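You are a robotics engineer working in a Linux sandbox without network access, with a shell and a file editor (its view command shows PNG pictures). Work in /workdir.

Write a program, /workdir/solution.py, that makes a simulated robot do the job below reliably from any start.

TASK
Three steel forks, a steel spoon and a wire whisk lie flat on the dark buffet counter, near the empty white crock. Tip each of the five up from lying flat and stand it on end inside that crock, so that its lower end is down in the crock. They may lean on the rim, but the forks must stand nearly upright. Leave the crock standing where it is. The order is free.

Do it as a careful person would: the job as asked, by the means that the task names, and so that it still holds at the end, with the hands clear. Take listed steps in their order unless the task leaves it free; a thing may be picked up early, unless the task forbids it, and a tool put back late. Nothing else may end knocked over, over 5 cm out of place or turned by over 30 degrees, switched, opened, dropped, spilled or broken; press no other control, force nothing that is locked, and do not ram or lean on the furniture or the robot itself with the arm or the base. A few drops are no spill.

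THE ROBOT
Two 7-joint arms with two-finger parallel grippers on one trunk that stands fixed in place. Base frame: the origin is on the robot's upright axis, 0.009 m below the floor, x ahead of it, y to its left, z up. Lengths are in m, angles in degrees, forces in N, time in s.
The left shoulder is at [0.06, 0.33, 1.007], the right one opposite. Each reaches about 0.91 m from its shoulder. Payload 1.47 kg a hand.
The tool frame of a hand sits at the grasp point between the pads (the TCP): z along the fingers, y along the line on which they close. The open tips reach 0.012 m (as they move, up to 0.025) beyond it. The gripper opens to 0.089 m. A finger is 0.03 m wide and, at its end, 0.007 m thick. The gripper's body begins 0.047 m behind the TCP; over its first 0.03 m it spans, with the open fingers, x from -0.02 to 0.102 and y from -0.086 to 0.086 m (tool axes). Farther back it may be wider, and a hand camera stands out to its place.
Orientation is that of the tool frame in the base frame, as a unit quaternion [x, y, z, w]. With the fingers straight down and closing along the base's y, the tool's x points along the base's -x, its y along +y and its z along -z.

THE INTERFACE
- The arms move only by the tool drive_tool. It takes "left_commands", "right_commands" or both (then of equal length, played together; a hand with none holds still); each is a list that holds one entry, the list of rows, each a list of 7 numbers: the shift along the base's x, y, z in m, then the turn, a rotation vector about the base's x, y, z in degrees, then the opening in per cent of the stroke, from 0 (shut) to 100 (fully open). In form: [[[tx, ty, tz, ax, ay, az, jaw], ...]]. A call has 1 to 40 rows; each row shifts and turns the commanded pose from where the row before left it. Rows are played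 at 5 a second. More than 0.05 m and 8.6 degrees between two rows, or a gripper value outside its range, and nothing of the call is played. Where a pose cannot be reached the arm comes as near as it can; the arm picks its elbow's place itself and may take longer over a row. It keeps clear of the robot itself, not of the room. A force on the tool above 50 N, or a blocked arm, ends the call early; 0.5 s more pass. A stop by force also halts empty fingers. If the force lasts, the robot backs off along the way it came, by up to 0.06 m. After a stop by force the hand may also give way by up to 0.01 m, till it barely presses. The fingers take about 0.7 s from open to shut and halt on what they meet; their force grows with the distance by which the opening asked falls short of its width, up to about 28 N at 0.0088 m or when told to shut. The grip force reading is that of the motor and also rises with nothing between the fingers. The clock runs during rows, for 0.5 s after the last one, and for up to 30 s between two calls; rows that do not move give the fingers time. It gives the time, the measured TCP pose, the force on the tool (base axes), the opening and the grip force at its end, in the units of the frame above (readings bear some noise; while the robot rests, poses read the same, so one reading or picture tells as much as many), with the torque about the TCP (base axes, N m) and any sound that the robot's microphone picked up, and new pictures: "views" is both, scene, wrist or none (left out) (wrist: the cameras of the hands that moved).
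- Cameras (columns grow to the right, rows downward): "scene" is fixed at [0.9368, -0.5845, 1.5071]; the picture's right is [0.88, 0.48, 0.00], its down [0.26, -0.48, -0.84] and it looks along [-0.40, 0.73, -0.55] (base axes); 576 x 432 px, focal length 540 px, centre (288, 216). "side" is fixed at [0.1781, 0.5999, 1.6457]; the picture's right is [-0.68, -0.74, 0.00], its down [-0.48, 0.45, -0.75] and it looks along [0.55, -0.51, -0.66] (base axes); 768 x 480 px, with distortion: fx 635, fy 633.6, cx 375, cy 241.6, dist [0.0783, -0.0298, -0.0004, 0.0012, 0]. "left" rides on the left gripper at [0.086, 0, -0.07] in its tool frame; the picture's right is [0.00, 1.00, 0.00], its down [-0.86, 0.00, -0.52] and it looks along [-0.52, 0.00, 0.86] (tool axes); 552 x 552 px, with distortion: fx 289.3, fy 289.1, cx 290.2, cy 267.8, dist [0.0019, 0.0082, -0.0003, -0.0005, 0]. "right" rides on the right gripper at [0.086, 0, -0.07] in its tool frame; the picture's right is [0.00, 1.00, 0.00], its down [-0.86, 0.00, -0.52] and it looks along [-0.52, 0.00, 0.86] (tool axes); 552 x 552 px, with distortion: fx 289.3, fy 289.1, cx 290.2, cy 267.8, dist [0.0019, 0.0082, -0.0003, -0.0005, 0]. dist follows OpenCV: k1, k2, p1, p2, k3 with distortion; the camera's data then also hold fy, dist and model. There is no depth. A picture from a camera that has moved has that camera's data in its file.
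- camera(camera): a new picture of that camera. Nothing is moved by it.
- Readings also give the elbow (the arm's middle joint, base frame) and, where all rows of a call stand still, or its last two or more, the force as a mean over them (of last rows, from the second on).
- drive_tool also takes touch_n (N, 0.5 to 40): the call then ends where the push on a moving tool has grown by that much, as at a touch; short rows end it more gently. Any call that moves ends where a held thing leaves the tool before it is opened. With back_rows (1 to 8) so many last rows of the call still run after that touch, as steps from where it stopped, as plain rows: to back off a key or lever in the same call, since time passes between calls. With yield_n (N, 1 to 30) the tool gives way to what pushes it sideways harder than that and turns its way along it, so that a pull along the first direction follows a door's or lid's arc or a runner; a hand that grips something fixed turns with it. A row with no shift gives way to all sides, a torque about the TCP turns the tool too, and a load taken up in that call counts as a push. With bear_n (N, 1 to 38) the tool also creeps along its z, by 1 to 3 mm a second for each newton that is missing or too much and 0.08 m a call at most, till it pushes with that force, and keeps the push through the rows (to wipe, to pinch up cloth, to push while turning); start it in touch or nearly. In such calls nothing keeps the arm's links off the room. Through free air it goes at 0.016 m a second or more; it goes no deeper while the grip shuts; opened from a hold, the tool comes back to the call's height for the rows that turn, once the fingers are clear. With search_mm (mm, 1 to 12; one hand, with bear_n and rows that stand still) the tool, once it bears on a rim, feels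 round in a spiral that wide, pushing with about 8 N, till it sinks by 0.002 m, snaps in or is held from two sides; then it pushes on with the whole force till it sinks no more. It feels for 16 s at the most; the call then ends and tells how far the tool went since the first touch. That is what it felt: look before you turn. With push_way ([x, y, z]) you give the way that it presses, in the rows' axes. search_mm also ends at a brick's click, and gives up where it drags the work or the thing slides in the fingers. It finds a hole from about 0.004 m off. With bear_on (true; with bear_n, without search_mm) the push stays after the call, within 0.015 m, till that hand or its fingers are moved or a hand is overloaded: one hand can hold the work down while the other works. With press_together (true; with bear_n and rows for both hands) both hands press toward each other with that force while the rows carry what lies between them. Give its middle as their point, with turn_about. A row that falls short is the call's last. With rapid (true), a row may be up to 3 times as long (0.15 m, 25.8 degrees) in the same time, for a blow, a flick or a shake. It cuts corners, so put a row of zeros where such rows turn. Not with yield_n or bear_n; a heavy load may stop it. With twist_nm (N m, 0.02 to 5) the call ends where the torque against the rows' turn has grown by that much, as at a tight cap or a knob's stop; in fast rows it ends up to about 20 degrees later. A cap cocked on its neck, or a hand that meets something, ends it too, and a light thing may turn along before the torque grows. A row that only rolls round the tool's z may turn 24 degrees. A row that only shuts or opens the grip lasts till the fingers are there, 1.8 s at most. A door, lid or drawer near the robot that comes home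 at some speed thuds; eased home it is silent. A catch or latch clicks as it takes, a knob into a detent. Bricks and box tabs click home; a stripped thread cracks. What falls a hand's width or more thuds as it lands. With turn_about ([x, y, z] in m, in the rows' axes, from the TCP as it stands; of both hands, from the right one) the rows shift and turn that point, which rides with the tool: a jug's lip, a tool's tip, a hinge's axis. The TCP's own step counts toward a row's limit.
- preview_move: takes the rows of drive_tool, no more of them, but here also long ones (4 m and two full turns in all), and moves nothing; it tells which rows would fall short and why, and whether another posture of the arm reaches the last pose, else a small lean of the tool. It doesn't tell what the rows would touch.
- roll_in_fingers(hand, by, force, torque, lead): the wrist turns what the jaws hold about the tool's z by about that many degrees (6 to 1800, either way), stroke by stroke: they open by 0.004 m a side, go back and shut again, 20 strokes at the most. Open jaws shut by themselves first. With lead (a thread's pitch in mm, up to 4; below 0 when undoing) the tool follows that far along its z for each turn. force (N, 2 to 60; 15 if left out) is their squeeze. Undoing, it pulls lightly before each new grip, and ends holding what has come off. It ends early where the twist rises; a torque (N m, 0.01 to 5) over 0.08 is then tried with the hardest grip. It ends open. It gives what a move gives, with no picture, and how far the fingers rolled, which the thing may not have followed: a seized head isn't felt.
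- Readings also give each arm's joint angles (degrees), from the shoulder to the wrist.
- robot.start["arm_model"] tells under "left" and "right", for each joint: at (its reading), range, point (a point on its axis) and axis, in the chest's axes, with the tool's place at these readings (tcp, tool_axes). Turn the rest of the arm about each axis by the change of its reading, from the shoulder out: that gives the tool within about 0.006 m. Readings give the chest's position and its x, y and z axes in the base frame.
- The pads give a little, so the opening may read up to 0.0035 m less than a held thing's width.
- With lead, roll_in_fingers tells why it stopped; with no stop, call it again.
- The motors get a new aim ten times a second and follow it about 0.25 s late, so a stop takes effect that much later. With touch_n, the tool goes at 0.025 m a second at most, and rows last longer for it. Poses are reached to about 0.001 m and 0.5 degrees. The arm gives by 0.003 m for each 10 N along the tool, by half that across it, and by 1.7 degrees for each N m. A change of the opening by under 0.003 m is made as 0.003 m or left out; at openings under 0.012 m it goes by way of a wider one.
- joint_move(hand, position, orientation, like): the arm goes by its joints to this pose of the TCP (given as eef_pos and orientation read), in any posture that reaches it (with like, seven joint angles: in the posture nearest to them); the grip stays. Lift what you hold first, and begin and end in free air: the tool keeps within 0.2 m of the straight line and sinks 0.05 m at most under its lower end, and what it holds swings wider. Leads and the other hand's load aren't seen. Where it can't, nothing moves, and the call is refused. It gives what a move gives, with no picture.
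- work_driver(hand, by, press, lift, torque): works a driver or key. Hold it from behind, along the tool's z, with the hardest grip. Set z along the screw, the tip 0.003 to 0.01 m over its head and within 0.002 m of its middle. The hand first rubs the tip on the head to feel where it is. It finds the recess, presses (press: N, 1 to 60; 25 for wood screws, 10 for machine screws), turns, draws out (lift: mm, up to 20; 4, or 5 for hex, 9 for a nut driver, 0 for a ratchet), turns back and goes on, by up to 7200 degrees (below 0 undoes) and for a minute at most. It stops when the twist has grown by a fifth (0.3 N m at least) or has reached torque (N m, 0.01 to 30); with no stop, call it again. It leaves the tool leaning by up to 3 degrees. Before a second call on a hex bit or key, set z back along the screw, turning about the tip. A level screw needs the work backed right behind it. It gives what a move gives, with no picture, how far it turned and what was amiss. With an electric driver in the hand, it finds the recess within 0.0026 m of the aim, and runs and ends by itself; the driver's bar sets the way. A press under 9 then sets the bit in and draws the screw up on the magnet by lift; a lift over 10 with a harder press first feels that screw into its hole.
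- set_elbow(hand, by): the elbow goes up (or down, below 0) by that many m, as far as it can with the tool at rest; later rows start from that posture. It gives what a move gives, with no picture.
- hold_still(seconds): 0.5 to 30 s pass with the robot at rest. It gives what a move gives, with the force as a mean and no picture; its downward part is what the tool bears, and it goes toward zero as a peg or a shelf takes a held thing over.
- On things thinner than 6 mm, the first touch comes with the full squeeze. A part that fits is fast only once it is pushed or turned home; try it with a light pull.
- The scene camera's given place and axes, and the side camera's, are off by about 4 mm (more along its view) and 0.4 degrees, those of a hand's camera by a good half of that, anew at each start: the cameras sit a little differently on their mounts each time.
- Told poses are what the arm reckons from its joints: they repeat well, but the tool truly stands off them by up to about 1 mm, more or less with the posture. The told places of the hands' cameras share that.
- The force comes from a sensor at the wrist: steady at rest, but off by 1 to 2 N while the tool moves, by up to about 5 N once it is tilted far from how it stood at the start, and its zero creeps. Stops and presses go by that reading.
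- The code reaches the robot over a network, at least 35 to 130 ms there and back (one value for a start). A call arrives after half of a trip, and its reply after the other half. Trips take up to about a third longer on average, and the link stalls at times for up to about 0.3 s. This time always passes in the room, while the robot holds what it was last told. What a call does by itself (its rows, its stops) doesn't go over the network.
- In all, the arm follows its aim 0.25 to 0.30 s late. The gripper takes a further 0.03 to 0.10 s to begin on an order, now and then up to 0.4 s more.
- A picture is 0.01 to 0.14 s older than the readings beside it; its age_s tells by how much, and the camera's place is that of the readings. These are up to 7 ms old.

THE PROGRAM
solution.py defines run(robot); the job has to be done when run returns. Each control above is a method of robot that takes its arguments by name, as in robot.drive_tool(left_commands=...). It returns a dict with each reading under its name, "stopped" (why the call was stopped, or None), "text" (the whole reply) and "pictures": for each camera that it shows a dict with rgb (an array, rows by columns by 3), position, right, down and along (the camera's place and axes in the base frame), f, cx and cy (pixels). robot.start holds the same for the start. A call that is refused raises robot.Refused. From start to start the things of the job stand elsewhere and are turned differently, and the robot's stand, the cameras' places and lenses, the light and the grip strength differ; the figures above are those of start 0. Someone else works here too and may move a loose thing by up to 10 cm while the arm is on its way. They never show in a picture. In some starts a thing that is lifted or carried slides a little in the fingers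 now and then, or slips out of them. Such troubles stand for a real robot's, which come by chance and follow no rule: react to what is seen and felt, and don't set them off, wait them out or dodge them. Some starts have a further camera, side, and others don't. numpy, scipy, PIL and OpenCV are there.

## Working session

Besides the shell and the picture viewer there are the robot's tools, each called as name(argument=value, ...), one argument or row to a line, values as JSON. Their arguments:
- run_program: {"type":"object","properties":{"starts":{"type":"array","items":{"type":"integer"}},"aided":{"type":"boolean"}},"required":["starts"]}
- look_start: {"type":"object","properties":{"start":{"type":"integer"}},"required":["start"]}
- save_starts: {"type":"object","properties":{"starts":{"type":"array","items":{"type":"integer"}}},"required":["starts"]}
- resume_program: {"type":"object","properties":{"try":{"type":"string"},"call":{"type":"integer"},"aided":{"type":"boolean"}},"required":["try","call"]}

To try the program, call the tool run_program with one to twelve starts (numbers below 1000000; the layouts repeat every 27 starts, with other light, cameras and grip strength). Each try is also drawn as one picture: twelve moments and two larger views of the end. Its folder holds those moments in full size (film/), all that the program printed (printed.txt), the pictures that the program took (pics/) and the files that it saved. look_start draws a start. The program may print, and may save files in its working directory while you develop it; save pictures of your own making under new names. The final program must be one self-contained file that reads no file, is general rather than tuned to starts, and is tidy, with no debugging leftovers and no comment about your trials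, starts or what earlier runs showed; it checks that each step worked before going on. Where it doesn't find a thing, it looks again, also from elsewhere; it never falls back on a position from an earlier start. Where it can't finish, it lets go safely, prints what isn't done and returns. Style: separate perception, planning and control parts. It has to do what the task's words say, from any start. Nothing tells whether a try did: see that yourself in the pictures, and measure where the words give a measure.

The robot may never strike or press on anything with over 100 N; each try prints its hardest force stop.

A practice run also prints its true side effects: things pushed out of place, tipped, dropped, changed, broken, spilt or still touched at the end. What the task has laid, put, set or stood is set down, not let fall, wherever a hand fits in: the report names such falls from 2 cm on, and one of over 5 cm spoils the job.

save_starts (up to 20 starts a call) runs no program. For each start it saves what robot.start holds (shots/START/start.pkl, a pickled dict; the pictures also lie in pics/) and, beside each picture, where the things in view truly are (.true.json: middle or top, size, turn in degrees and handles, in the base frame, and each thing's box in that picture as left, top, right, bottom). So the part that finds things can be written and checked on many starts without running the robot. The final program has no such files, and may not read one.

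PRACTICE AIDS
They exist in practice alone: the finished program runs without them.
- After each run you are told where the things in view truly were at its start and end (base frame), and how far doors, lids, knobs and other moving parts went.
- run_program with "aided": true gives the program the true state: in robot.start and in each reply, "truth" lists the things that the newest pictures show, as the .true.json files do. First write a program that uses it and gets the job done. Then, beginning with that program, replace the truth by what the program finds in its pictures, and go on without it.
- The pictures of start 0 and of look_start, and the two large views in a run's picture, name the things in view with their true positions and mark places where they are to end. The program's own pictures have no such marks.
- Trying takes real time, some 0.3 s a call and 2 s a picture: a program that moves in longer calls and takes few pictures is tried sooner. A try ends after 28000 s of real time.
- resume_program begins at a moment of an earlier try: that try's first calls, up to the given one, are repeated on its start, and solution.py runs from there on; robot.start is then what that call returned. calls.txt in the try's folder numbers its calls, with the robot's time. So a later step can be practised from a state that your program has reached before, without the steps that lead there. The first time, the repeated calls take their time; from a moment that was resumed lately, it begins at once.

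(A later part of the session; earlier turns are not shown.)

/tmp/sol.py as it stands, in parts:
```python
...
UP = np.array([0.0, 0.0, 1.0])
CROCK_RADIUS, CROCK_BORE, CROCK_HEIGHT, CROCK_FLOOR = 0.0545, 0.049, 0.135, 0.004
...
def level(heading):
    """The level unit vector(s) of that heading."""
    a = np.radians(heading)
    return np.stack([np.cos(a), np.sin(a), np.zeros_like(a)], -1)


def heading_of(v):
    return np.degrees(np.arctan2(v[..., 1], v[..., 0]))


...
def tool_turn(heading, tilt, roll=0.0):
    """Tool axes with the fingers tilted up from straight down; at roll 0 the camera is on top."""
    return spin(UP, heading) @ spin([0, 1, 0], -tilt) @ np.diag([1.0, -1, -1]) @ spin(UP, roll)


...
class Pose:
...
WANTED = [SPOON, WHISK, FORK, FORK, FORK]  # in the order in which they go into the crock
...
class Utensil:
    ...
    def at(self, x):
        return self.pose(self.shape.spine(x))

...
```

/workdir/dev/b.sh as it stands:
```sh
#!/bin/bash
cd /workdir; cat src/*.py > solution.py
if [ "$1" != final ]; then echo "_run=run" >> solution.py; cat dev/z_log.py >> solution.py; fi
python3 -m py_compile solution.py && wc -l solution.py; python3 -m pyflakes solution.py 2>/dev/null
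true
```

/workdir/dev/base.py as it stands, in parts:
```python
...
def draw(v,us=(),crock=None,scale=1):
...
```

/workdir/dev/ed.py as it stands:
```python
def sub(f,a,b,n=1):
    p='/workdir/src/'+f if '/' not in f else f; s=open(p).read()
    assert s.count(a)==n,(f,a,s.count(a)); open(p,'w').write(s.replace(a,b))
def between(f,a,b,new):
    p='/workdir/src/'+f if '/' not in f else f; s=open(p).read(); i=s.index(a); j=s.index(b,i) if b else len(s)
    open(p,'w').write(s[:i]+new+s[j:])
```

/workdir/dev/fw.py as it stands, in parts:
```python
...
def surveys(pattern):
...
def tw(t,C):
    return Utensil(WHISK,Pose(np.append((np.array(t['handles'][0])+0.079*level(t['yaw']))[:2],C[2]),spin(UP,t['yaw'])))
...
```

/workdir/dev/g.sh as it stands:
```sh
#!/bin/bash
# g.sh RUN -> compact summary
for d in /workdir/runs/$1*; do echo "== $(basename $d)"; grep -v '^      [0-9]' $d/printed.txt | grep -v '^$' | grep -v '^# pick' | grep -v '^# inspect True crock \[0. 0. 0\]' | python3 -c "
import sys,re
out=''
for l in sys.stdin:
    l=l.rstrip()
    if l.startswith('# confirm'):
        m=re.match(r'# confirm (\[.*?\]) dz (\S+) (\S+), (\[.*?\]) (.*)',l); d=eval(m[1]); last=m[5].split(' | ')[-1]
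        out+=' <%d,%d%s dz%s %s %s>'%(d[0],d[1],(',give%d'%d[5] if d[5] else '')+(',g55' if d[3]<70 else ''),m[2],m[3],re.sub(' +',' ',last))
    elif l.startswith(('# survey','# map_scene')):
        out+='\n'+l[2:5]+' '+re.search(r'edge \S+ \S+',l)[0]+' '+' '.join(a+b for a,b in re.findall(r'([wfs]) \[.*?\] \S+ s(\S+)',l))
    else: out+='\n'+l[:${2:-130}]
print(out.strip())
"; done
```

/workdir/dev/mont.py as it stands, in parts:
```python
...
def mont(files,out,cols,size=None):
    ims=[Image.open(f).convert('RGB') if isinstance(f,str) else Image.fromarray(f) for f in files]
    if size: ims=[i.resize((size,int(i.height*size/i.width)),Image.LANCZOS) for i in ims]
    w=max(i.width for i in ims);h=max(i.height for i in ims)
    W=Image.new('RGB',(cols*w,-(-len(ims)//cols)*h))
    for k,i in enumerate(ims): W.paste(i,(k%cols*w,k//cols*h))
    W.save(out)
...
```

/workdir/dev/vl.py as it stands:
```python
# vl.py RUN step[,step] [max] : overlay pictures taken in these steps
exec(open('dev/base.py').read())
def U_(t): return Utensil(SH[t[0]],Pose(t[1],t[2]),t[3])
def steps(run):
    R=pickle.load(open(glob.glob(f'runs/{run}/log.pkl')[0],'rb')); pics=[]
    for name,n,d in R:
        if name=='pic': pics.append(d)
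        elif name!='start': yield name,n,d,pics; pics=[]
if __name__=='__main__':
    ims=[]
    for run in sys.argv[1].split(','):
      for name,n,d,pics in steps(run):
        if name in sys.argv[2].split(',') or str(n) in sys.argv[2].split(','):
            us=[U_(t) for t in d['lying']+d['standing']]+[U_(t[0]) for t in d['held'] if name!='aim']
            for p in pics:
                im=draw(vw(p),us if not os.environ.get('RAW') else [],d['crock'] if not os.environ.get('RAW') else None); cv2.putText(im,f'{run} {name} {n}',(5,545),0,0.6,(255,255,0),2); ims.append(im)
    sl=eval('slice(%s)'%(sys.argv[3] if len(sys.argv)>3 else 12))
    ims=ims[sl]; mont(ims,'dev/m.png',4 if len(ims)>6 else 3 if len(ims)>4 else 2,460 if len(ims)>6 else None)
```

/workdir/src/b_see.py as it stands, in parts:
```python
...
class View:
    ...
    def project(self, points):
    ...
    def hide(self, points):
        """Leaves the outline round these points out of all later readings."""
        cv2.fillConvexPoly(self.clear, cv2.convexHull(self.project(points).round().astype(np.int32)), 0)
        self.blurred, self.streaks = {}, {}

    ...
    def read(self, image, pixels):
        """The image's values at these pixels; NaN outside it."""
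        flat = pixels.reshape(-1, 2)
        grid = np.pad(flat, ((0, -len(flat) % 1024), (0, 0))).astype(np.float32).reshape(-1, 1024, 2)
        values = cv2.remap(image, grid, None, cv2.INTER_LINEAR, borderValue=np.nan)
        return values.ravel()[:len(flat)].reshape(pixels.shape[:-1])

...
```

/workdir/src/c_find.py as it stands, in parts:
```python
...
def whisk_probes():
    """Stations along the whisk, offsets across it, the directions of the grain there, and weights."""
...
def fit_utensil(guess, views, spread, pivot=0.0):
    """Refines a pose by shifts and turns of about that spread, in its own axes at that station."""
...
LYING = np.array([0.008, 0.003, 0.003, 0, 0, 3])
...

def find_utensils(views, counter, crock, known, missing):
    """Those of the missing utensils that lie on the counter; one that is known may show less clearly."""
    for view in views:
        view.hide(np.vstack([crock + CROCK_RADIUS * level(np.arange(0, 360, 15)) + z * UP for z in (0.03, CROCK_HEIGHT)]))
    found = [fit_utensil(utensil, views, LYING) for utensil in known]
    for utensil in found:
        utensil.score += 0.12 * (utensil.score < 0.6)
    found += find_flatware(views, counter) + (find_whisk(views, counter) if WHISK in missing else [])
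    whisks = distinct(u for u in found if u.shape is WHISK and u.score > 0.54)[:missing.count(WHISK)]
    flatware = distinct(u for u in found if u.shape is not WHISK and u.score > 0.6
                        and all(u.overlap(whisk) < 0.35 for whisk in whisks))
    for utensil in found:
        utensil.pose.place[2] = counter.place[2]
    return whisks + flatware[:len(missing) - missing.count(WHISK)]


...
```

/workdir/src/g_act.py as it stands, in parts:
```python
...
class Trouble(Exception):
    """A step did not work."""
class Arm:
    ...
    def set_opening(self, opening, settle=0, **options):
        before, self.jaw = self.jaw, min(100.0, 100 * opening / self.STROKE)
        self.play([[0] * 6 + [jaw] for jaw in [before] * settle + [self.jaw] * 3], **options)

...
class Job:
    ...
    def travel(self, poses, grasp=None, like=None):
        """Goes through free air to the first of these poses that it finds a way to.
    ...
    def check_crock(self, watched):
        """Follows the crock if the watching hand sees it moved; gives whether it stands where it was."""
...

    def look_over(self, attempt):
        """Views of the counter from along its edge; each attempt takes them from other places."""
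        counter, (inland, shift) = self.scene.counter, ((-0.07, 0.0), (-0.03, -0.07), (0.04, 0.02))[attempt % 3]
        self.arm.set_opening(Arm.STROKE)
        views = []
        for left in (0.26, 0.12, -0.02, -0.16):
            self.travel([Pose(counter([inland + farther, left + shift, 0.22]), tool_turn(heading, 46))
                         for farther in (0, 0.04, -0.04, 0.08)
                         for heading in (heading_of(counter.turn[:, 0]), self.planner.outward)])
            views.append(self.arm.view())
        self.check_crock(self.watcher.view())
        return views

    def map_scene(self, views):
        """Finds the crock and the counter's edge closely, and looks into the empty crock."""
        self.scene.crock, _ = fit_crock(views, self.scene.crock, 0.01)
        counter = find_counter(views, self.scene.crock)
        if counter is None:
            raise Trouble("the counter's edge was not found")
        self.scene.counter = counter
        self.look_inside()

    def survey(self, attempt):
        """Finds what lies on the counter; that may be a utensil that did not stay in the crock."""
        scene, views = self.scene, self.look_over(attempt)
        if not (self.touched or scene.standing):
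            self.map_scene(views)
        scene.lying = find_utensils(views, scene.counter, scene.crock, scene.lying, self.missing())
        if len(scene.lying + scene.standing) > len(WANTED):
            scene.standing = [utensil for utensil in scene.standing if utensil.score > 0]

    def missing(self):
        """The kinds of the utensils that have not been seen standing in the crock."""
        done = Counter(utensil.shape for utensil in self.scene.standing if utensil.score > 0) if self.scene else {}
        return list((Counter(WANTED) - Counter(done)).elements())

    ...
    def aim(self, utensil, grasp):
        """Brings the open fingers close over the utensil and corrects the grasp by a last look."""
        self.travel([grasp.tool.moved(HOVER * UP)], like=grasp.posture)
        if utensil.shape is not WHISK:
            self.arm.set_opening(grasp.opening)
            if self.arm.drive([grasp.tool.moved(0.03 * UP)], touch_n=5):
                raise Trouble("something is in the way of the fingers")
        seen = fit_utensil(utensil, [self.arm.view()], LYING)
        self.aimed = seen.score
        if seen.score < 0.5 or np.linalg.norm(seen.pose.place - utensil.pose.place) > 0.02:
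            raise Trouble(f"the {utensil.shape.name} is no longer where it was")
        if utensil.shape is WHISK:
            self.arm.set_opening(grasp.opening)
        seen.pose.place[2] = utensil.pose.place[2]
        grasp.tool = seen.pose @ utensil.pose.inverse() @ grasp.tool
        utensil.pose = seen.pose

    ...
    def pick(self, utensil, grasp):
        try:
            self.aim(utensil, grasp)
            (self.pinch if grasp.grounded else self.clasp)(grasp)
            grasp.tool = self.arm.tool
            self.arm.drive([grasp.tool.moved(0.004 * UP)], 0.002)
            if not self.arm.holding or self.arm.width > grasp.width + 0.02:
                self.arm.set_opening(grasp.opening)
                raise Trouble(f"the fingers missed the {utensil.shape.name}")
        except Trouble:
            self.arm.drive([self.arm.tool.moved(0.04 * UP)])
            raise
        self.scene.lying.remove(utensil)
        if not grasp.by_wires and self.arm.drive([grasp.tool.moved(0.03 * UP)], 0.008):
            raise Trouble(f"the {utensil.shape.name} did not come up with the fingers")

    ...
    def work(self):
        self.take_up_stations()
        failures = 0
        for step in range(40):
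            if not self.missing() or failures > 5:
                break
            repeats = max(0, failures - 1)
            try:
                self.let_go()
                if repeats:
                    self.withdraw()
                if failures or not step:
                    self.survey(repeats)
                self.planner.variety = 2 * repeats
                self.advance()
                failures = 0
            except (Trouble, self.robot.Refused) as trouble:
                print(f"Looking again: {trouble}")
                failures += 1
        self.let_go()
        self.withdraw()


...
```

resume_program(
  try="026_start134",
  call=88,
  aided=true,
)

```text
start 134: the program ran to its end; ended at 579 s after 211 calls; force stops 0; side effects: none; picture: runs/028_start134/film.png
truly, at the start (base frame, m): fork middle [0.631, 0.122, 0.855], turned 0.0 degrees; fork middle [0.631, 0.192, 0.855], turned 0.0 degrees; fork middle [0.631, 0.262, 0.855], turned 0.0 degrees; spoon middle [0.729, 0.049, 0.856], turned -161.0 degrees; cutlery crock middle [0.811, 0.192, 0.916], turned 0.0 degrees; whisk middle [0.655, 0.413, 0.875], turned 45.0 degrees
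truly, at the end (base frame, m): fork middle [0.8, 0.233, 0.938], turned -72.0 degrees; fork middle [0.785, 0.16, 0.938], turned 40.0 degrees; fork middle [0.77, 0.202, 0.938], turned -22.0 degrees; spoon middle [0.834, 0.161, 0.937], turned 130.0 degrees; cutlery crock middle [0.811, 0.192, 0.916], turned 0.0 degrees; whisk middle [0.814, 0.234, 0.994], turned 86.0 degrees; serving tongs middle [0.592, -0.252, 0.892], turned -86.0 degrees; bread loaf middle [0.692, -0.346, 0.913], turned -87.0 degrees; bread loaf middle [0.691, -0.17, 0.913], turned -87.0 degrees; bread board middle [0.641, -0.258, 0.863], turned -86.0 degrees
truly, parts that move: milk jug lid turns from 0 (shut) to 85 (open) degrees: -0 at the start, -0 to -0 on the way, -0 at the end; oat rings dispenser knob turns from 0 (shut) to 360 (open) degrees: -0 at the start, -0 to -0 on the way, -0 at the end; granola dispenser knob turns from 0 (shut) to 360 (open) degrees: -0 at the start, -0 to -0 on the way, -0 at the end; cereal-side toaster cancel button slides from 0 (shut) to 2 (open) mm: -0 at the start, -0 to -0 on the way, -0 at the end; cereal-side toaster browning dial turns from 0 (shut) to 250 (open) degrees: 100 at the start, 100 to 100 on the way, 100 at the end; corn flakes dispenser knob turns from 0 (shut) to 360 (open) degrees: -0 at the start, -0 to -0 on the way, -0 at the end; cereal cabinet drawer slides from 0 (shut) to 400 (open) mm: 0 at the start, 0 to 0 on the way, 0 at the end; cereal-side toaster lever slides from 0 (shut) to 76 (open) mm: -0 at the start, -0 to -0 on the way, -0 at the end
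```

```bash
cd /workdir && dev/g.sh 028; grep "^# pick\|^# surv" runs/028_start134/printed.txt | cut -c1-130; grep "^# pick w" -B8 -A12 runs/028_start134/printed.txt | head -24 | cut -c1-150
```

```text
== 028_start134
sur edge 0.25 -0 f0.91 f0.89 f0.82 <125,-50 dz-2 0.83 f[ 0 -1 -1] t101> <180,0,g55 dz-1 0.82 f[ 2 -3 -1] t99> <-125,50 dz-1 0.77 f[ 0 2 -1] t99>
Looking again: nothing that is left can be taken
sur edge 0.25 -0 
Looking again: nothing that is left can be taken
sur edge 0.25 -0 w0.61 <65,-40 dz-1 0.62 w[ 9 -9 2] t84>
All five stand in the crock
# survey crock [0.8139 0.1917 0.8498] edge 0.25 -0 f [0.634, 0.122, 0.85] 0 s0.91 | f [0.634, 0.262, 0.85] 0 s0.89 | f [0.634, 0.1
# pick f [0.629, 0.122, 0.85] 0 s0.91 aim 0.95 st -0.002 w 0.0112 [-3 -1  2] t0
# pick f [0.615, 0.127, 0.85] 0 s0.00 aim 0.92 st -0.074 w 0.0167 [ 4 -1  3] t2
# pick f [0.628, 0.262, 0.85] -0 s0.89 aim 0.89 st -0.002 w 0.0112 [-3  0  2] t0
# pick f [0.615, 0.248, 0.85] 1 s0.00 aim 0.79 st -0.074 w 0.0167 [ 2 -1  2] t2
# pick f [0.629, 0.192, 0.85] 0 s0.82 aim 0.89 st -0.002 w 0.0112 [-2  0  1] t0
# pick f [0.614, 0.187, 0.85] 0 s0.00 aim 0.89 st -0.074 w 0.0167 [4 0 3] t2
# survey crock [0.8139 0.1917 0.8498] edge 0.25 -0 
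# survey crock [0.8139 0.1917 0.8498] edge 0.25 -0 w [0.88, 0.314, 0.85] -16 s0.61
# pick w [0.874, 0.314, 0.85] -19 s0.61 aim 0.83 st -0.080 w 0.0201 [1 6 3] t72
# pick w [0.725, 0.368, 0.85] -24 s0.00 aim 0.97 st 0.040 w 0.0418 [0 6 6] t72
      173 drive l {'touch_n': 3} t 508.8 [0.7962, 0.3404, 0.8768] F [-0.7, -0.7, 1.0] w 0.0403 q [0, 46, -4, 72, 14, 45, -30]  stopped in row 5 (left 
      174 drive l {} t 509.7 [0.7963, 0.3403, 0.88] F [-1.0, -0.6, 0.4] w 0.0403 q [0, 45, -4, 72, 14, 45, -30]  
      175 drive l {} t 511.4 [0.7962, 0.3402, 0.8798] F [-1.0, -0.5, 0.4] w 0.0201 q [0, 45, -4, 72, 14, 45, -30]  
      0      > wh [0.873, 0.307, 0.879] y-15 t72
      176 drive l {} t 512.6 [0.7968, 0.3408, 0.8829] F [-0.9, -0.6, -0.7] w 0.0201 q [0, 45, -4, 71, 14, 46, -30]  
      0      > wh [0.874, 0.307, 0.882] y-15 t72
      177 drive l {} t 514.1 [0.7956, 0.3401, 0.9109] F [-0.9, -0.3, -0.5] w 0.0201 q [0, 44, -4, 70, 13, 49, -29]  
      0      > wh [0.873, 0.307, 0.91] y-16 t72
# pick w [0.874, 0.314, 0.85] -19 s0.61 aim 0.83 st -0.080 w 0.0201 [1 6 3] t72
      179 drive l {} t 516.6 [0.6501, 0.4026, 0.909] F [-1.0, -0.5, -0.8] w 0.0201 q [-9, 17, -1, 111, 20, 37, -49]  
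      0      > wh [0.723, 0.361, 0.908] y-22 t72
      180 drive l {'touch_n': 2.5} t 519.3 [0.6503, 0.4025, 0.8797] F [-1.3, -0.8, -0.1] w 0.0201 q [-9, 19, 0, 112, 21, 33, -51]  stopped in row 8 (l
      0      > wh [0.724, 0.361, 0.879] y-22 t72
      181 drive l {} t 521.0 [0.6503, 0.4025, 0.8797] F [-1.3, -0.6, -0.1] w 0.04 q [-9, 19, 0, 112, 21, 33, -51]  
      0      > wh [0.725, 0.362, 0.872] y-21 t72
      182 drive l {} t 522.6 [0.6495, 0.4026, 0.9402] F [-1.1, -0.8, -0.1] w 0.04 q [-9, 14, -1, 109, 18, 42, -48]  
      184 drive l {} t 525.2 [0.7594, 0.3505, 0.9386] F [-1.0, -0.7, -0.1] w 0.04 q [-1, 42, -3, 64, 7, 66, -31]  
      185 drive l {'views': 'wrist'} t 526.1 [0.7592, 0.3505, 0.9386] F [-1.0, -0.7, -0.2] w 0.04 q [-1, 42, -3, 64, 7, 65, -31]  
      186 drive l {} t 527.8 [0.7592, 0.3505, 0.9387] F [-1.0, -0.7, 0.0] w 0.062 q [-1, 42, -3, 64, 7, 65, -31]  
      187 drive l {'touch_n': 3} t 530.9 [0.7601, 0.3521, 0.8784] F [-0.5, -0.6, -0.1] w 0.062 q [-1, 45, -3, 69, 8, 57, -31]  
      188 drive l {} t 532.6 [0.7601, 0.3522, 0.8792] F [-0.4, -0.6, -0.2] w 0.0418 q [-1, 45, -3, 69, 8, 57, -31]  
      189 drive l {} t 533.8 [0.7599, 0.352, 0.8831] F [-0.3, -0.9, -0.4] w 0.0418 q [-1, 44, -3, 69, 8, 58, -31]  
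      0      > wh [0.725, 0.362, 0.875] y-21 t72
# pick w [0.725, 0.368, 0.85] -24 s0.00 aim 0.97 st 0.040 w 0.0418 [0 6 6] t72
```

```bash
cd /workdir && export OMP_NUM_THREADS=1 OPENBLAS_NUM_THREADS=1; python3 dev/fw.py '028*'; cat > dev/d3.py <<'EOF'
exec(open('dev/fw.py').read().split("if __name__=='__main__':\n")[0])
run,n,d,M,t=next(surveys('028*')); V=[vw(p) for p in M]; C=d['crock']; T=tw(t,C); ims=[]
for v in V: v.hide(np.vstack([C + CROCK_RADIUS * level(np.arange(0, 360, 15)) + z * UP for z in (0.03, CROCK_HEIGHT)]))
u=fit_utensil(T,V,LYING); print(u.score,(u.pose.place-T.pose.place).round(3),fit_utensil(T,V,LYING+[0,0,0,0,2,0]).score)
x,offset,angle,weight=whisk_probes()
for v in V[:3]:
    c=v.project(u.at(0.0)).astype(int).clip(100,452)
    for us in([],[u]): ims.append(draw(v,us,scale=2)[:360,2*c[0]-150:2*c[0]+150])
mont(ims,'dev/m.png',6,None)
EOF
python3 dev/d3.py
```

```text
028_start134 20 at [31 13] -15 fit 0.46 found 0.48 single [0.57 0.51 0.39 0.17] false 0.43
028_start134 157 at [31 13] -15 fit 0.47 found 0.48 single [0.57 0.5  0.4  0.17] false 0.44
028_start134 168 at [31 13] -15 fit 0.62 found 0.62 single [0.59 0.62 0.32 0.02] false 0.41
0.459000012485763 [-0.01  -0.    -0.003] 0.47429607130013174
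```

View /workdir/dev/m.png

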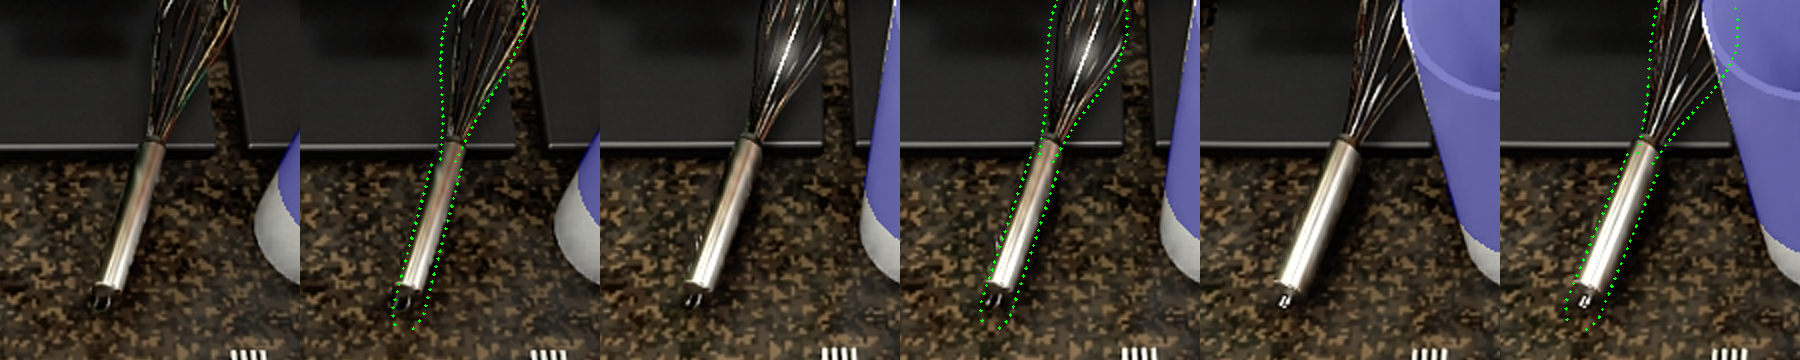

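```bash
cd /workdir && python3 - <<'EOF'
exec(open('/workdir/dev/ed.py').read())
between('g_act.py','    def look_over','    def map_scene','''    def look_over(self, inland, shift, tilt):
        """Views of the counter from a row of places that far in from its edge, shifted to the left."""
        self.arm.set_opening(Arm.STROKE)
        counter, views = self.scene.counter, []
        for left in (0.26, 0.12, -0.02, -0.16):
            self.travel([Pose(counter([inland + farther, left + shift, 0.22]), tool_turn(heading, tilt))
                         for farther in (0, 0.04, -0.04, 0.08)
                         for heading in (heading_of(counter.turn[:, 0]), self.planner.outward)])
            views.append(self.arm.view())
        self.check_crock(self.watcher.view())
        return views

''')
between('g_act.py','    def survey','    def missing','''    def survey(self, shift):
        """Finds what lies on the counter, and looks farther back if a utensil is unaccounted for."""
        scene, views = self.scene, self.look_over(-0.07, shift, 46)
        if not (self.touched or scene.standing):
            self.map_scene(views)
        scene.lying = find_utensils(views, scene, self.missing())
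        if len(scene.lying) < len(self.missing()):
            scene.lying = find_utensils(self.look_over(0.04, shift, 52), scene, self.missing())
        if len(scene.lying + scene.standing) > len(WANTED):  # one of them did not stay in the crock
            scene.standing = [utensil for utensil in scene.standing if utensil.score > 0]

''')
sub('g_act.py','self.survey(repeats)','self.survey((0.0, -0.07, 0.03)[repeats % 3])')
sub('g_act.py','''> 0.02:
            raise Trouble(f"the {utensil.shape.name} is no''','''> 0.02:
            self.scene.lying.remove(utensil)
            raise Trouble(f"the {utensil.shape.name} is no''')
between('c_find.py','def find_utensils','    for utensil in found:\n        utensil.score','''def find_utensils(views, scene, missing):
    """Those of the missing utensils that lie on the counter; one that is known may show less clearly."""
    counter, ring = scene.counter, scene.crock + CROCK_RADIUS * level(np.arange(0, 360, 15))
    for view in views:
        view.hide(np.vstack([ring + 0.03 * UP, ring + CROCK_HEIGHT * UP]))
    found = [fit_utensil(utensil, views, LYING) for utensil in scene.lying]
''')
EOF
dev/b.sh; cp -r src dev/src_v4
```

```text
1425 solution.py
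```

run_program(
  starts=[1000,1001,1002,1003,1004,1005,1006,1007,1008,1020],
)

```text
start 1000: the program ran to its end; ended at 409 s after 211 calls; force stops 0; side effects: none; picture: runs/029_start1000/film.png
truly, at the start (base frame, m): fork middle [0.669, 0.014, 0.855], turned 178.0 degrees; fork middle [0.649, 0.102, 0.855], turned -3.0 degrees; fork middle [0.643, 0.17, 0.855], turned -26.0 degrees; spoon middle [0.67, -0.075, 0.855], turned 4.0 degrees; cutlery crock middle [0.829, 0.093, 0.916], turned -3.0 degrees; whisk middle [0.711, 0.313, 0.875], turned -168.0 degrees
truly, at the end (base frame, m): fork middle [0.789, 0.107, 0.938], turned -19.0 degrees; fork middle [0.801, 0.069, 0.936], turned 33.0 degrees; fork middle [0.819, 0.134, 0.938], turned -71.0 degrees; spoon middle [0.847, 0.06, 0.936], turned 118.0 degrees; cutlery crock middle [0.829, 0.093, 0.916], turned -3.0 degrees; whisk middle [0.86, 0.115, 0.999], turned 28.0 degrees; serving tongs middle [0.586, -0.34, 0.892], turned -89.0 degrees; bread loaf middle [0.69, -0.263, 0.913], turned -90.0 degrees; bread loaf middle [0.681, -0.438, 0.913], turned -90.0 degrees; bread board middle [0.636, -0.348, 0.863], turned -89.0 degrees
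truly, parts that move: milk jug lid turns from 0 (shut) to 85 (open) degrees: -0 at the start, -0 to -0 on the way, -0 at the end; cereal-side toaster cancel button slides from 0 (shut) to 2 (open) mm: -0 at the start, -0 to -0 on the way, -0 at the end; cereal-side toaster browning dial turns from 0 (shut) to 250 (open) degrees: 100 at the start, 100 to 100 on the way, 100 at the end; granola dispenser knob turns from 0 (shut) to 360 (open) degrees: -0 at the start, -0 to -0 on the way, -0 at the end; oat rings dispenser knob turns from 0 (shut) to 360 (open) degrees: -0 at the start, -0 to -0 on the way, -0 at the end; cereal cabinet drawer slides from 0 (shut) to 400 (open) mm: 0 at the start, 0 to 0 on the way, 0 at the end; corn flakes dispenser knob turns from 0 (shut) to 360 (open) degrees: -0 at the start, -0 to -0 on the way, -0 at the end; cereal-side toaster lever slides from 0 (shut) to 76 (open) mm: -0 at the start, -0 to -0 on the way, -0 at the end

start 1001: the program ran to its end; ended at 441 s after 231 calls; force stops 0; side effects: none; picture: runs/029_start1001/film.png
truly, at the start (base frame, m): fork middle [0.636, 0.09, 0.862], turned -3.0 degrees; fork middle [0.64, 0.16, 0.862], turned -3.0 degrees; fork middle [0.658, 0.259, 0.862], turned -133.0 degrees; spoon middle [0.706, -0.004, 0.862], turned 5.0 degrees; cutlery crock middle [0.82, 0.15, 0.923], turned -3.0 degrees; whisk middle [0.712, 0.406, 0.882], turned -17.0 degrees
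truly, at the end (base frame, m): fork middle [0.806, 0.189, 0.945], turned -64.0 degrees; fork middle [0.789, 0.122, 0.945], turned 34.0 degrees; fork middle [0.779, 0.162, 0.945], turned -13.0 degrees; spoon middle [0.842, 0.119, 0.943], turned 117.0 degrees; cutlery crock middle [0.82, 0.15, 0.923], turned -3.0 degrees; whisk middle [0.852, 0.176, 1.005], turned 15.0 degrees; serving tongs middle [0.575, -0.281, 0.898], turned -89.0 degrees; butter portion middle [0.891, -0.505, 1.202], turned -94.0 degrees; bread loaf middle [0.669, -0.381, 0.919], turned -90.0 degrees; bread loaf middle [0.679, -0.205, 0.919], turned -90.0 degrees; bread board middle [0.624, -0.29, 0.869], turned -89.0 degrees; peanut butter portion middle [0.89, -0.566, 1.203], turned -92.0 degrees; butter portion middle [0.953, -0.51, 1.202], turned -96.0 degrees
truly, parts that move: milk jug lid turns from 0 (shut) to 85 (open) degrees: -0 at the start, -0 to -0 on the way, -0 at the end; cereal-side toaster cancel button slides from 0 (shut) to 2 (open) mm: -0 at the start, -0 to -0 on the way, -0 at the end; cereal-side toaster browning dial turns from 0 (shut) to 250 (open) degrees: 100 at the start, 100 to 100 on the way, 100 at the end; granola dispenser knob turns from 0 (shut) to 360 (open) degrees: -0 at the start, -0 to -0 on the way, -0 at the end; oat rings dispenser knob turns from 0 (shut) to 360 (open) degrees: -0 at the start, -0 to -0 on the way, -0 at the end; cereal cabinet drawer slides from 0 (shut) to 400 (open) mm: 0 at the start, 0 to 0 on the way, 0 at the end; corn flakes dispenser knob turns from 0 (shut) to 360 (open) degrees: -0 at the start, -0 to -0 on the way, -0 at the end; cereal-side toaster lever slides from 0 (shut) to 76 (open) mm: -0 at the start, -0 to -0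 on the way, -0 at the end

start 1002: the program ran to its end; ended at 395 s after 217 calls; force stops 0; side effects: none; picture: runs/029_start1002/film.png
truly, at the start (base frame, m): fork middle [0.606, 0.073, 0.854], turned -1.0 degrees; fork middle [0.619, 0.174, 0.854], turned -2.0 degrees; fork middle [0.669, 0.272, 0.854], turned 11.0 degrees; spoon middle [0.672, 0.0, 0.855], turned 4.0 degrees; cutlery crock middle [0.78, 0.127, 0.915], turned 7.0 degrees; whisk middle [0.674, 0.343, 0.874], turned -2.0 degrees
truly, at the end (base frame, m): fork middle [0.767, 0.167, 0.937], turned -67.0 degrees; fork middle [0.747, 0.101, 0.937], turned 34.0 degrees; fork middle [0.739, 0.138, 0.937], turned -12.0 degrees; spoon middle [0.799, 0.094, 0.935], turned 125.0 degrees; cutlery crock middle [0.78, 0.127, 0.915], turned 7.0 degrees; whisk middle [0.806, 0.161, 0.997], turned 38.0 degrees; serving tongs middle [0.568, -0.269, 0.891], turned -88.0 degrees; bread loaf middle [0.665, -0.365, 0.912], turned -89.0 degrees; bread loaf middle [0.669, -0.189, 0.912], turned -89.0 degrees; bread board middle [0.617, -0.276, 0.862], turned -88.0 degrees
truly, parts that move: milk jug lid turns from 0 (shut) to 85 (open) degrees: -0 at the start, -0 to -0 on the way, -0 at the end; cereal-side toaster cancel button slides from 0 (shut) to 2 (open) mm: -0 at the start, -0 to -0 on the way, -0 at the end; cereal-side toaster browning dial turns from 0 (shut) to 250 (open) degrees: 100 at the start, 100 to 100 on the way, 100 at the end; granola dispenser knob turns from 0 (shut) to 360 (open) degrees: -0 at the start, -0 to -0 on the way, -0 at the end; oat rings dispenser knob turns from 0 (shut) to 360 (open) degrees: -0 at the start, -0 to -0 on the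 way, -0 at the end; cereal cabinet drawer slides from 0 (shut) to 400 (open) mm: 0 at the start, 0 to 0 on the way, 0 at the end; corn flakes dispenser knob turns from 0 (shut) to 360 (open) degrees: -0 at the start, -0 to -0 on the way, -0 at the end; cereal-side toaster lever slides from 0 (shut) to 76 (open) mm: -0 at the start, -0 to -0 on the way, -0 at the end

start 1003: the program ran to its end; ended at 431 s after 216 calls; force stops 0; side effects: none; picture: runs/029_start1003/film.png
truly, at the start (base frame, m): fork middle [0.553, -0.325, 0.866], turned 38.0 degrees; fork middle [0.651, -0.214, 0.866], turned -39.0 degrees; fork middle [0.695, -0.16, 0.866], turned -39.0 degrees; spoon middle [0.647, -0.417, 0.867], turned 146.0 degrees; cutlery crock middle [0.791, -0.328, 0.927], turned -39.0 degrees; whisk middle [0.807, -0.125, 0.886], turned -48.0 degrees; serving tongs middle [0.341, -0.534, 0.903], turned -125.0 degrees
truly, at the end (base frame, m): fork middle [0.774, -0.288, 0.95], turned -54.0 degrees; fork middle [0.763, -0.353, 0.948], turned 17.0 degrees; fork middle [0.751, -0.325, 0.948], turned -13.0 degrees; spoon middle [0.822, -0.351, 0.947], turned 129.0 degrees; cutlery crock middle [0.791, -0.328, 0.927], turned -39.0 degrees; whisk middle [0.822, -0.292, 1.008], turned 31.0 degrees; bread loaf middle [0.47, -0.533, 0.924], turned -126.0 degrees; serving tongs middle [0.341, -0.534, 0.903], turned -125.0 degrees; apple middle [1.011, 0.286, 1.081], turned -65.0 degrees
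truly, parts that move: chafing dish heat dial turns from 0 (shut) to 120 (open) degrees: 0 at the start, 0 to 0 on the way, 0 at the end; chafing dish lid turns from 0 (shut) to 68 (open) degrees: -0 at the start, -0 to -0 on the way, -0 at the end; milk jug lid turns from 0 (shut) to 85 (open) degrees: -0 at the start, -0 to -0 on the way, -0 at the end; cereal-side toaster cancel button slides from 0 (shut) to 2 (open) mm: -0 at the start, -0 to -0 on the way, -0 at the end; cereal-side toaster browning dial turns from 0 (shut) to 250 (open) degrees: 100 at the start, 100 to 100 on the way, 100 at the end; granola dispenser knob turns from 0 (shut) to 360 (open) degrees: -0 at the start, -0 to -0 on the way, -0 at the end; oat rings dispenser knob turns from 0 (shut) to 360 (open) degrees: -0 at the start, -0 to -0 on the way, -0 at the end; cereal cabinet drawer slides from 0 (shut) to 400 (open) mm: 0 at the start, 0 to 0 on the way, 0 at the end

start 1004: the program ran to its end; ended at 407 s after 211 calls; force stops 0; side effects: none; picture: runs/029_start1004/film.png
truly, at the start (base frame, m): fork middle [0.622, 0.028, 0.861], turned -6.0 degrees; fork middle [0.629, 0.098, 0.861], turned -6.0 degrees; fork middle [0.728, 0.182, 0.861], turned 39.0 degrees; spoon middle [0.609, -0.086, 0.862], turned -42.0 degrees; cutlery crock middle [0.778, 0.034, 0.922], turned -5.0 degrees; whisk middle [0.727, 0.319, 0.881], turned 167.0 degrees
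truly, at the end (base frame, m): fork middle [0.771, 0.077, 0.945], turned -76.0 degrees; fork middle [0.741, 0.052, 0.944], turned -39.0 degrees; fork middle [0.743, 0.01, 0.944], turned 23.0 degrees; spoon middle [0.793, -0.002, 0.942], turned 92.0 degrees; cutlery crock middle [0.778, 0.034, 0.922], turned -5.0 degrees; whisk middle [0.812, 0.051, 1.004], turned 18.0 degrees; serving tongs middle [0.543, -0.34, 0.898], turned -92.0 degrees; bread loaf middle [0.633, -0.443, 0.919], turned -93.0 degrees; bread loaf middle [0.651, -0.268, 0.919], turned -93.0 degrees; bread board middle [0.592, -0.351, 0.869], turned -92.0 degrees; butter portion middle [0.848, -0.578, 1.202], turned -97.0 degrees
truly, parts that move: milk jug lid turns from 0 (shut) to 85 (open) degrees: -0 at the start, -0 to -0 on the way, -0 at the end; cereal-side toaster cancel button slides from 0 (shut) to 2 (open) mm: -0 at the start, -0 to -0 on the way, -0 at the end; cereal-side toaster browning dial turns from 0 (shut) to 250 (open) degrees: 100 at the start, 100 to 100 on the way, 100 at the end; granola dispenser knob turns from 0 (shut) to 360 (open) degrees: -0 at the start, -0 to -0 on the way, -0 at the end; oat rings dispenser knob turns from 0 (shut) to 360 (open) degrees: -0 at the start, -0 to -0 on the way, -0 at the end; cereal cabinet drawer slides from 0 (shut) to 400 (open) mm: 0 at the start, 0 to 0 on the way, 0 at the end; corn flakes dispenser knob turns from 0 (shut) to 360 (open) degrees: -0 at the start, -0 to -0 on the way, -0 at the end; cereal-side toaster lever slides from 0 (shut) to 76 (open) mm: -0 at the start, -0 to -0 on the way, -0 at the end

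start 1005: the program ran to its end; ended at 592 s after 316 calls; force stops 0; side effects: none; picture: runs/029_start1005/film.png
truly, at the start (base frame, m): fork middle [0.645, 0.095, 0.852], turned -4.0 degrees; fork middle [0.649, 0.165, 0.852], turned -4.0 degrees; fork middle [0.669, 0.237, 0.852], turned -8.0 degrees; spoon middle [0.636, 0.006, 0.852], turned -4.0 degrees; cutlery crock middle [0.811, 0.13, 0.913], turned 76.0 degrees; whisk middle [0.742, 0.358, 0.872], turned 151.0 degrees; serving tongs middle [0.581, -0.276, 0.888], turned -90.0 degrees
truly, at the end (base frame, m): fork middle [0.8, 0.171, 0.935], turned -70.0 degrees; fork middle [0.752, 0.147, 0.85], turned -103.0 degrees; fork middle [0.77, 0.14, 0.935], turned -14.0 degrees; spoon middle [0.834, 0.099, 0.933], turned 119.0 degrees; cutlery crock middle [0.811, 0.13, 0.913], turned 76.0 degrees; whisk middle [0.842, 0.151, 0.995], turned 21.0 degrees; serving tongs middle [0.581, -0.276, 0.888], turned -90.0 degrees; bread loaf middle [0.674, -0.376, 0.909], turned -91.0 degrees; butter portion middle [0.895, -0.502, 1.192], turned -94.0 degrees; bread loaf middle [0.686, -0.2, 0.909], turned -91.0 degrees; bread board middle [0.63, -0.285, 0.859], turned -90.0 degrees
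truly, parts that move: milk jug lid turns from 0 (shut) to 85 (open) degrees: -0 at the start, -0 to -0 on the way, -0 at the end; cereal cabinet drawer slides from 0 (shut) to 400 (open) mm: 35.8 at the start, 35.8 to 35.8 on the way, 35.8 at the end; cereal-side toaster cancel button slides from 0 (shut) to 2 (open) mm: -0 at the start, -0 to -0 on the way, -0 at the end; cereal-side toaster browning dial turns from 0 (shut) to 250 (open) degrees: 100 at the start, 100 to 100 on the way, 100 at the end; granola dispenser knob turns from 0 (shut) to 360 (open) degrees: -0 at the start, -0 to -0 on the way, -0 at the end; oat rings dispenser knob turns from 0 (shut) to 360 (open) degrees: -0 at the start, -0 to -0 on the way, -0 at the end; corn flakes dispenser knob turns from 0 (shut) to 360 (open) degrees: -0 at the start, -0 to -0 on the way, -0 at the end; cereal-side toaster lever slides from 0 (shut) to 76 (open) mm: -0 at the start, -0 to -0 on the way, -0 at the end

start 1006: the program ran to its end; ended at 490 s after 261 calls; force stops 0; side effects: none; picture: runs/029_start1006/film.png
truly, at the start (base frame, m): fork middle [0.647, 0.239, 0.848], turned -3.0 degrees; fork middle [0.614, 0.326, 0.848], turned 7.0 degrees; fork middle [0.606, 0.395, 0.848], turned 7.0 degrees; spoon middle [0.656, 0.121, 0.848], turned 23.0 degrees; cutlery crock middle [0.793, 0.347, 0.909], turned 7.0 degrees; whisk middle [0.644, 0.5, 0.868], turned 7.0 degrees; serving tongs middle [0.627, -0.12, 0.884], turned -79.0 degrees
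truly, at the end (base frame, m): fork middle [0.769, 0.312, 0.931], turned 51.0 degrees; fork middle [0.769, 0.383, 0.931], turned -47.0 degrees; fork middle [0.75, 0.346, 0.931], turned -10.0 degrees; spoon middle [0.821, 0.321, 0.929], turned 132.0 degrees; cutlery crock middle [0.793, 0.347, 0.909], turned 7.0 degrees; whisk middle [0.815, 0.38, 0.991], turned 42.0 degrees; bread loaf middle [0.737, -0.202, 0.905], turned -80.0 degrees; serving tongs middle [0.627, -0.12, 0.884], turned -79.0 degrees; bread loaf middle [0.717, -0.027, 0.905], turned -80.0 degrees; bread board middle [0.677, -0.12, 0.855], turned -79.0 degrees; cereal-side toaster browning dial middle [0.841, -0.04, 0.879], turned to 100.0 degrees (shut 0.0, open 250.0); cereal-side toaster lever middle [0.959, 0.004, 0.964], slid to -0.0 (shut 0.0, open 0.076)
truly, parts that move: cereal-side toaster browning dial turns from 0 (shut) to 250 (open) degrees: 100 at the start, 100 to 100 on the way, 100 at the end; cereal-side toaster lever slides from 0 (shut) to 76 (open) mm: -0 at the start, -0 to -0 on the way, -0 at the end; cereal-side toaster cancel button slides from 0 (shut) to 2 (open) mm: -0 at the start, -0 to -0 on the way, -0 at the end; milk jug lid turns from 0 (shut) to 85 (open) degrees: -0 at the start, -0 to -0 on the way, -0 at the end; oat rings dispenser knob turns from 0 (shut) to 360 (open) degrees: -0 at the start, -0 to -0 on the way, -0 at the end; granola dispenser knob turns from 0 (shut) to 360 (open) degrees: -0 at the start, -0 to -0 on the way, -0 at the end; cereal cabinet drawer slides from 0 (shut) to 400 (open) mm: 0 at the start, 0 to 0 on the way, 0 at the end; corn flakes dispenser knob turns from 0 (shut) to 360 (open) degrees: -0 at the start, -0 to -0 on the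 way, -0 at the end

start 1007: the program ran to its end; ended at 762 s after 401 calls; force stops 0; side effects: none; picture: runs/029_start1007/film.png
truly, at the start (base frame, m): fork middle [0.532, -0.383, 0.859], turned 125.0 degrees; crock top [0.701, -0.444, 0.858], turned -47.0 degrees; fork middle [0.577, -0.313, 0.859], turned -47.0 degrees; fork middle [0.718, -0.312, 0.859], turned -44.0 degrees; spoon middle [0.517, -0.505, 0.859], turned -44.0 degrees; cutlery crock middle [0.701, -0.444, 0.92], turned -47.0 degrees; whisk middle [0.79, -0.217, 0.879], turned -73.0 degrees; bread loaf middle [0.355, -0.605, 0.916], turned -134.0 degrees; serving tongs middle [0.227, -0.589, 0.895], turned -133.0 degrees; cereal-side toaster cancel button middle [0.464, -0.674, 0.89], slid to -0.0 (shut 0.0, open 0.002); bread board middle [0.257, -0.629, 0.866], turned -133.0 degrees; cereal-side toaster browning dial middle [0.418, -0.713, 0.89], turned to 100.0 degrees (shut 0.0, open 250.0); cereal-side toaster lever middle [0.524, -0.782, 0.975], slid to -0.0 (shut 0.0, open 0.076); bread loaf middle [0.227, -0.726, 0.916], turned -134.0 degrees; granola dispenser knob middle [0.778, -0.57, 1.052], turned to -0.0 degrees (shut 0.0, open 360.0); cereal-side toaster middle [0.536, -0.795, 0.947], turned -137.0 degrees
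truly, at the end (base frame, m): fork middle [0.687, -0.407, 0.941], turned -56.0 degrees; fork middle [0.676, -0.41, 0.942], turned -30.0 degrees; fork middle [0.671, -0.428, 0.939], turned 6.0 degrees; spoon middle [0.723, -0.474, 0.94], turned 131.0 degrees; cutlery crock middle [0.701, -0.444, 0.92], turned -47.0 degrees; whisk middle [0.725, -0.434, 0.986], turned 27.0 degrees; apple middle [1.001, 0.134, 1.073], turned -72.0 degrees
truly, parts that move: cereal-side toaster cancel button slides from 0 (shut) to 2 (open) mm: -0 at the start, -0 to -0 on the way, -0 at the end; cereal-side toaster browning dial turns from 0 (shut) to 250 (open) degrees: 100 at the start, 100 to 100 on the way, 100 at the end; cereal-side toaster lever slides from 0 (shut) to 76 (open) mm: -0 at the start, -0 to -0 on the way, -0 at the end; granola dispenser knob turns from 0 (shut) to 360 (open) degrees: -0 at the start, -0 to -0 on the way, -0 at the end; chafing dish lid turns from 0 (shut) to 68 (open) degrees: -0 at the start, -0 to -0 on the way, -0 at the end; chafing dish heat dial turns from 0 (shut) to 120 (open) degrees: 0 at the start, 0 to 0 on the way, 0 at the end; milk jug lid turns from 0 (shut) to 85 (open) degrees: -0 at the start, -0 to -0 on the way, -0 at the end; oat rings dispenser knob turns from 0 (shut) to 360 (open) degrees: -0 at the start, -0 to -0 on the way, -0 at the end

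start 1008: the program ran to its end; ended at 411 s after 222 calls; force stops 0; side effects: none; picture: runs/029_start1008/film.png
truly, at the start (base frame, m): fork middle [0.623, 0.153, 0.849], turned 18.0 degrees; fork middle [0.618, 0.242, 0.849], turned 6.0 degrees; fork middle [0.611, 0.312, 0.849], turned 6.0 degrees; spoon middle [0.697, 0.038, 0.849], turned 4.0 degrees; cutlery crock middle [0.798, 0.261, 0.91], turned 6.0 degrees; whisk middle [0.651, 0.417, 0.869], turned 6.0 degrees; serving tongs middle [0.624, -0.204, 0.885], turned -80.0 degrees; bread loaf middle [0.715, -0.112, 0.906], turned -81.0 degrees
truly, at the end (base frame, m): fork middle [0.756, 0.264, 0.932], turned -14.0 degrees; fork middle [0.775, 0.226, 0.932], turned 46.0 degrees; fork middle [0.777, 0.296, 0.931], turned -58.0 degrees; spoon middle [0.824, 0.228, 0.931], turned 142.0 degrees; cutlery crock middle [0.798, 0.261, 0.91], turned 6.0 degrees; whisk middle [0.824, 0.292, 0.992], turned 35.0 degrees; serving tongs middle [0.624, -0.204, 0.885], turned -80.0 degrees; bread loaf middle [0.732, -0.287, 0.906], turned -81.0 degrees; bread loaf middle [0.715, -0.112, 0.906], turned -81.0 degrees; bread board middle [0.674, -0.204, 0.856], turned -80.0 degrees
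truly, parts that move: milk jug lid turns from 0 (shut) to 85 (open) degrees: -0 at the start, -0 to -0 on the way, -0 at the end; cereal-side toaster cancel button slides from 0 (shut) to 2 (open) mm: -0 at the start, -0 to -0 on the way, -0 at the end; cereal-side toaster browning dial turns from 0 (shut) to 250 (open) degrees: 100 at the start, 100 to 100 on the way, 100 at the end; granola dispenser knob turns from 0 (shut) to 360 (open) degrees: -0 at the start, -0 to -0 on the way, -0 at the end; oat rings dispenser knob turns from 0 (shut) to 360 (open) degrees: -0 at the start, -0 to -0 on the way, -0 at the end; cereal cabinet drawer slides from 0 (shut) to 400 (open) mm: 0 at the start, 0 to 0 on the way, 0 at the end; corn flakes dispenser knob turns from 0 (shut) to 360 (open) degrees: -0 at the start, -0 to -0 on the way, -0 at the end; cereal-side toaster lever slides from 0 (shut) to 76 (open) mm: -0 at the start, -0 to -0 on the way, -0 at the end

start 1020: the program ran to its end; ended at 600 s after 318 calls; force stops 0; side effects: none; picture: runs/029_start1020/film.png
truly, at the start (base frame, m): fork middle [0.631, 0.053, 0.861], turned -4.0 degrees; fork middle [0.628, 0.133, 0.861], turned 170.0 degrees; fork middle [0.64, 0.236, 0.861], turned 143.0 degrees; spoon middle [0.622, -0.036, 0.861], turned -4.0 degrees; cutlery crock middle [0.815, 0.11, 0.922], turned -4.0 degrees; whisk middle [0.698, 0.393, 0.881], turned 160.0 degrees
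truly, at the end (base frame, m): fork middle [0.811, 0.154, 0.944], turned -78.0 degrees; fork middle [0.751, 0.087, 0.861], turned -92.0 degrees; fork middle [0.792, 0.087, 0.944], turned -4.0 degrees; spoon middle [0.838, 0.078, 0.942], turned 111.0 degrees; cutlery crock middle [0.823, 0.112, 0.922], turned -7.0 degrees; whisk middle [0.847, 0.127, 0.99], turned 19.0 degrees; serving tongs middle [0.565, -0.317, 0.898], turned -90.0 degrees; bread loaf middle [0.658, -0.418, 0.919], turned -91.0 degrees; bread loaf middle [0.67, -0.242, 0.919], turned -91.0 degrees; bread board middle [0.614, -0.327, 0.869], turned -90.0 degrees
truly, parts that move: milk jug lid turns from 0 (shut) to 85 (open) degrees: -0 at the start, -0 to -0 on the way, -0 at the end; cereal-side toaster cancel button slides from 0 (shut) to 2 (open) mm: -0 at the start, -0 to -0 on the way, -0 at the end; cereal-side toaster browning dial turns from 0 (shut) to 250 (open) degrees: 100 at the start, 100 to 100 on the way, 100 at the end; granola dispenser knob turns from 0 (shut) to 360 (open) degrees: -0 at the start, -0 to -0 on the way, 0 at the end; oat rings dispenser knob turns from 0 (shut) to 360 (open) degrees: -0 at the start, -0 to -0 on the way, -0 at the end; cereal cabinet drawer slides from 0 (shut) to 400 (open) mm: 0 at the start, 0 to 0 on the way, 0 at the end; corn flakes dispenser knob turns from 0 (shut) to 360 (open) degrees: -0 at the start, -0 to -0 on the way, -0 at the end; cereal-side toaster lever slides from 0 (shut) to 76 (open) mm: -0 at the start, -0 to -0 on the way, -0 at the end
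```

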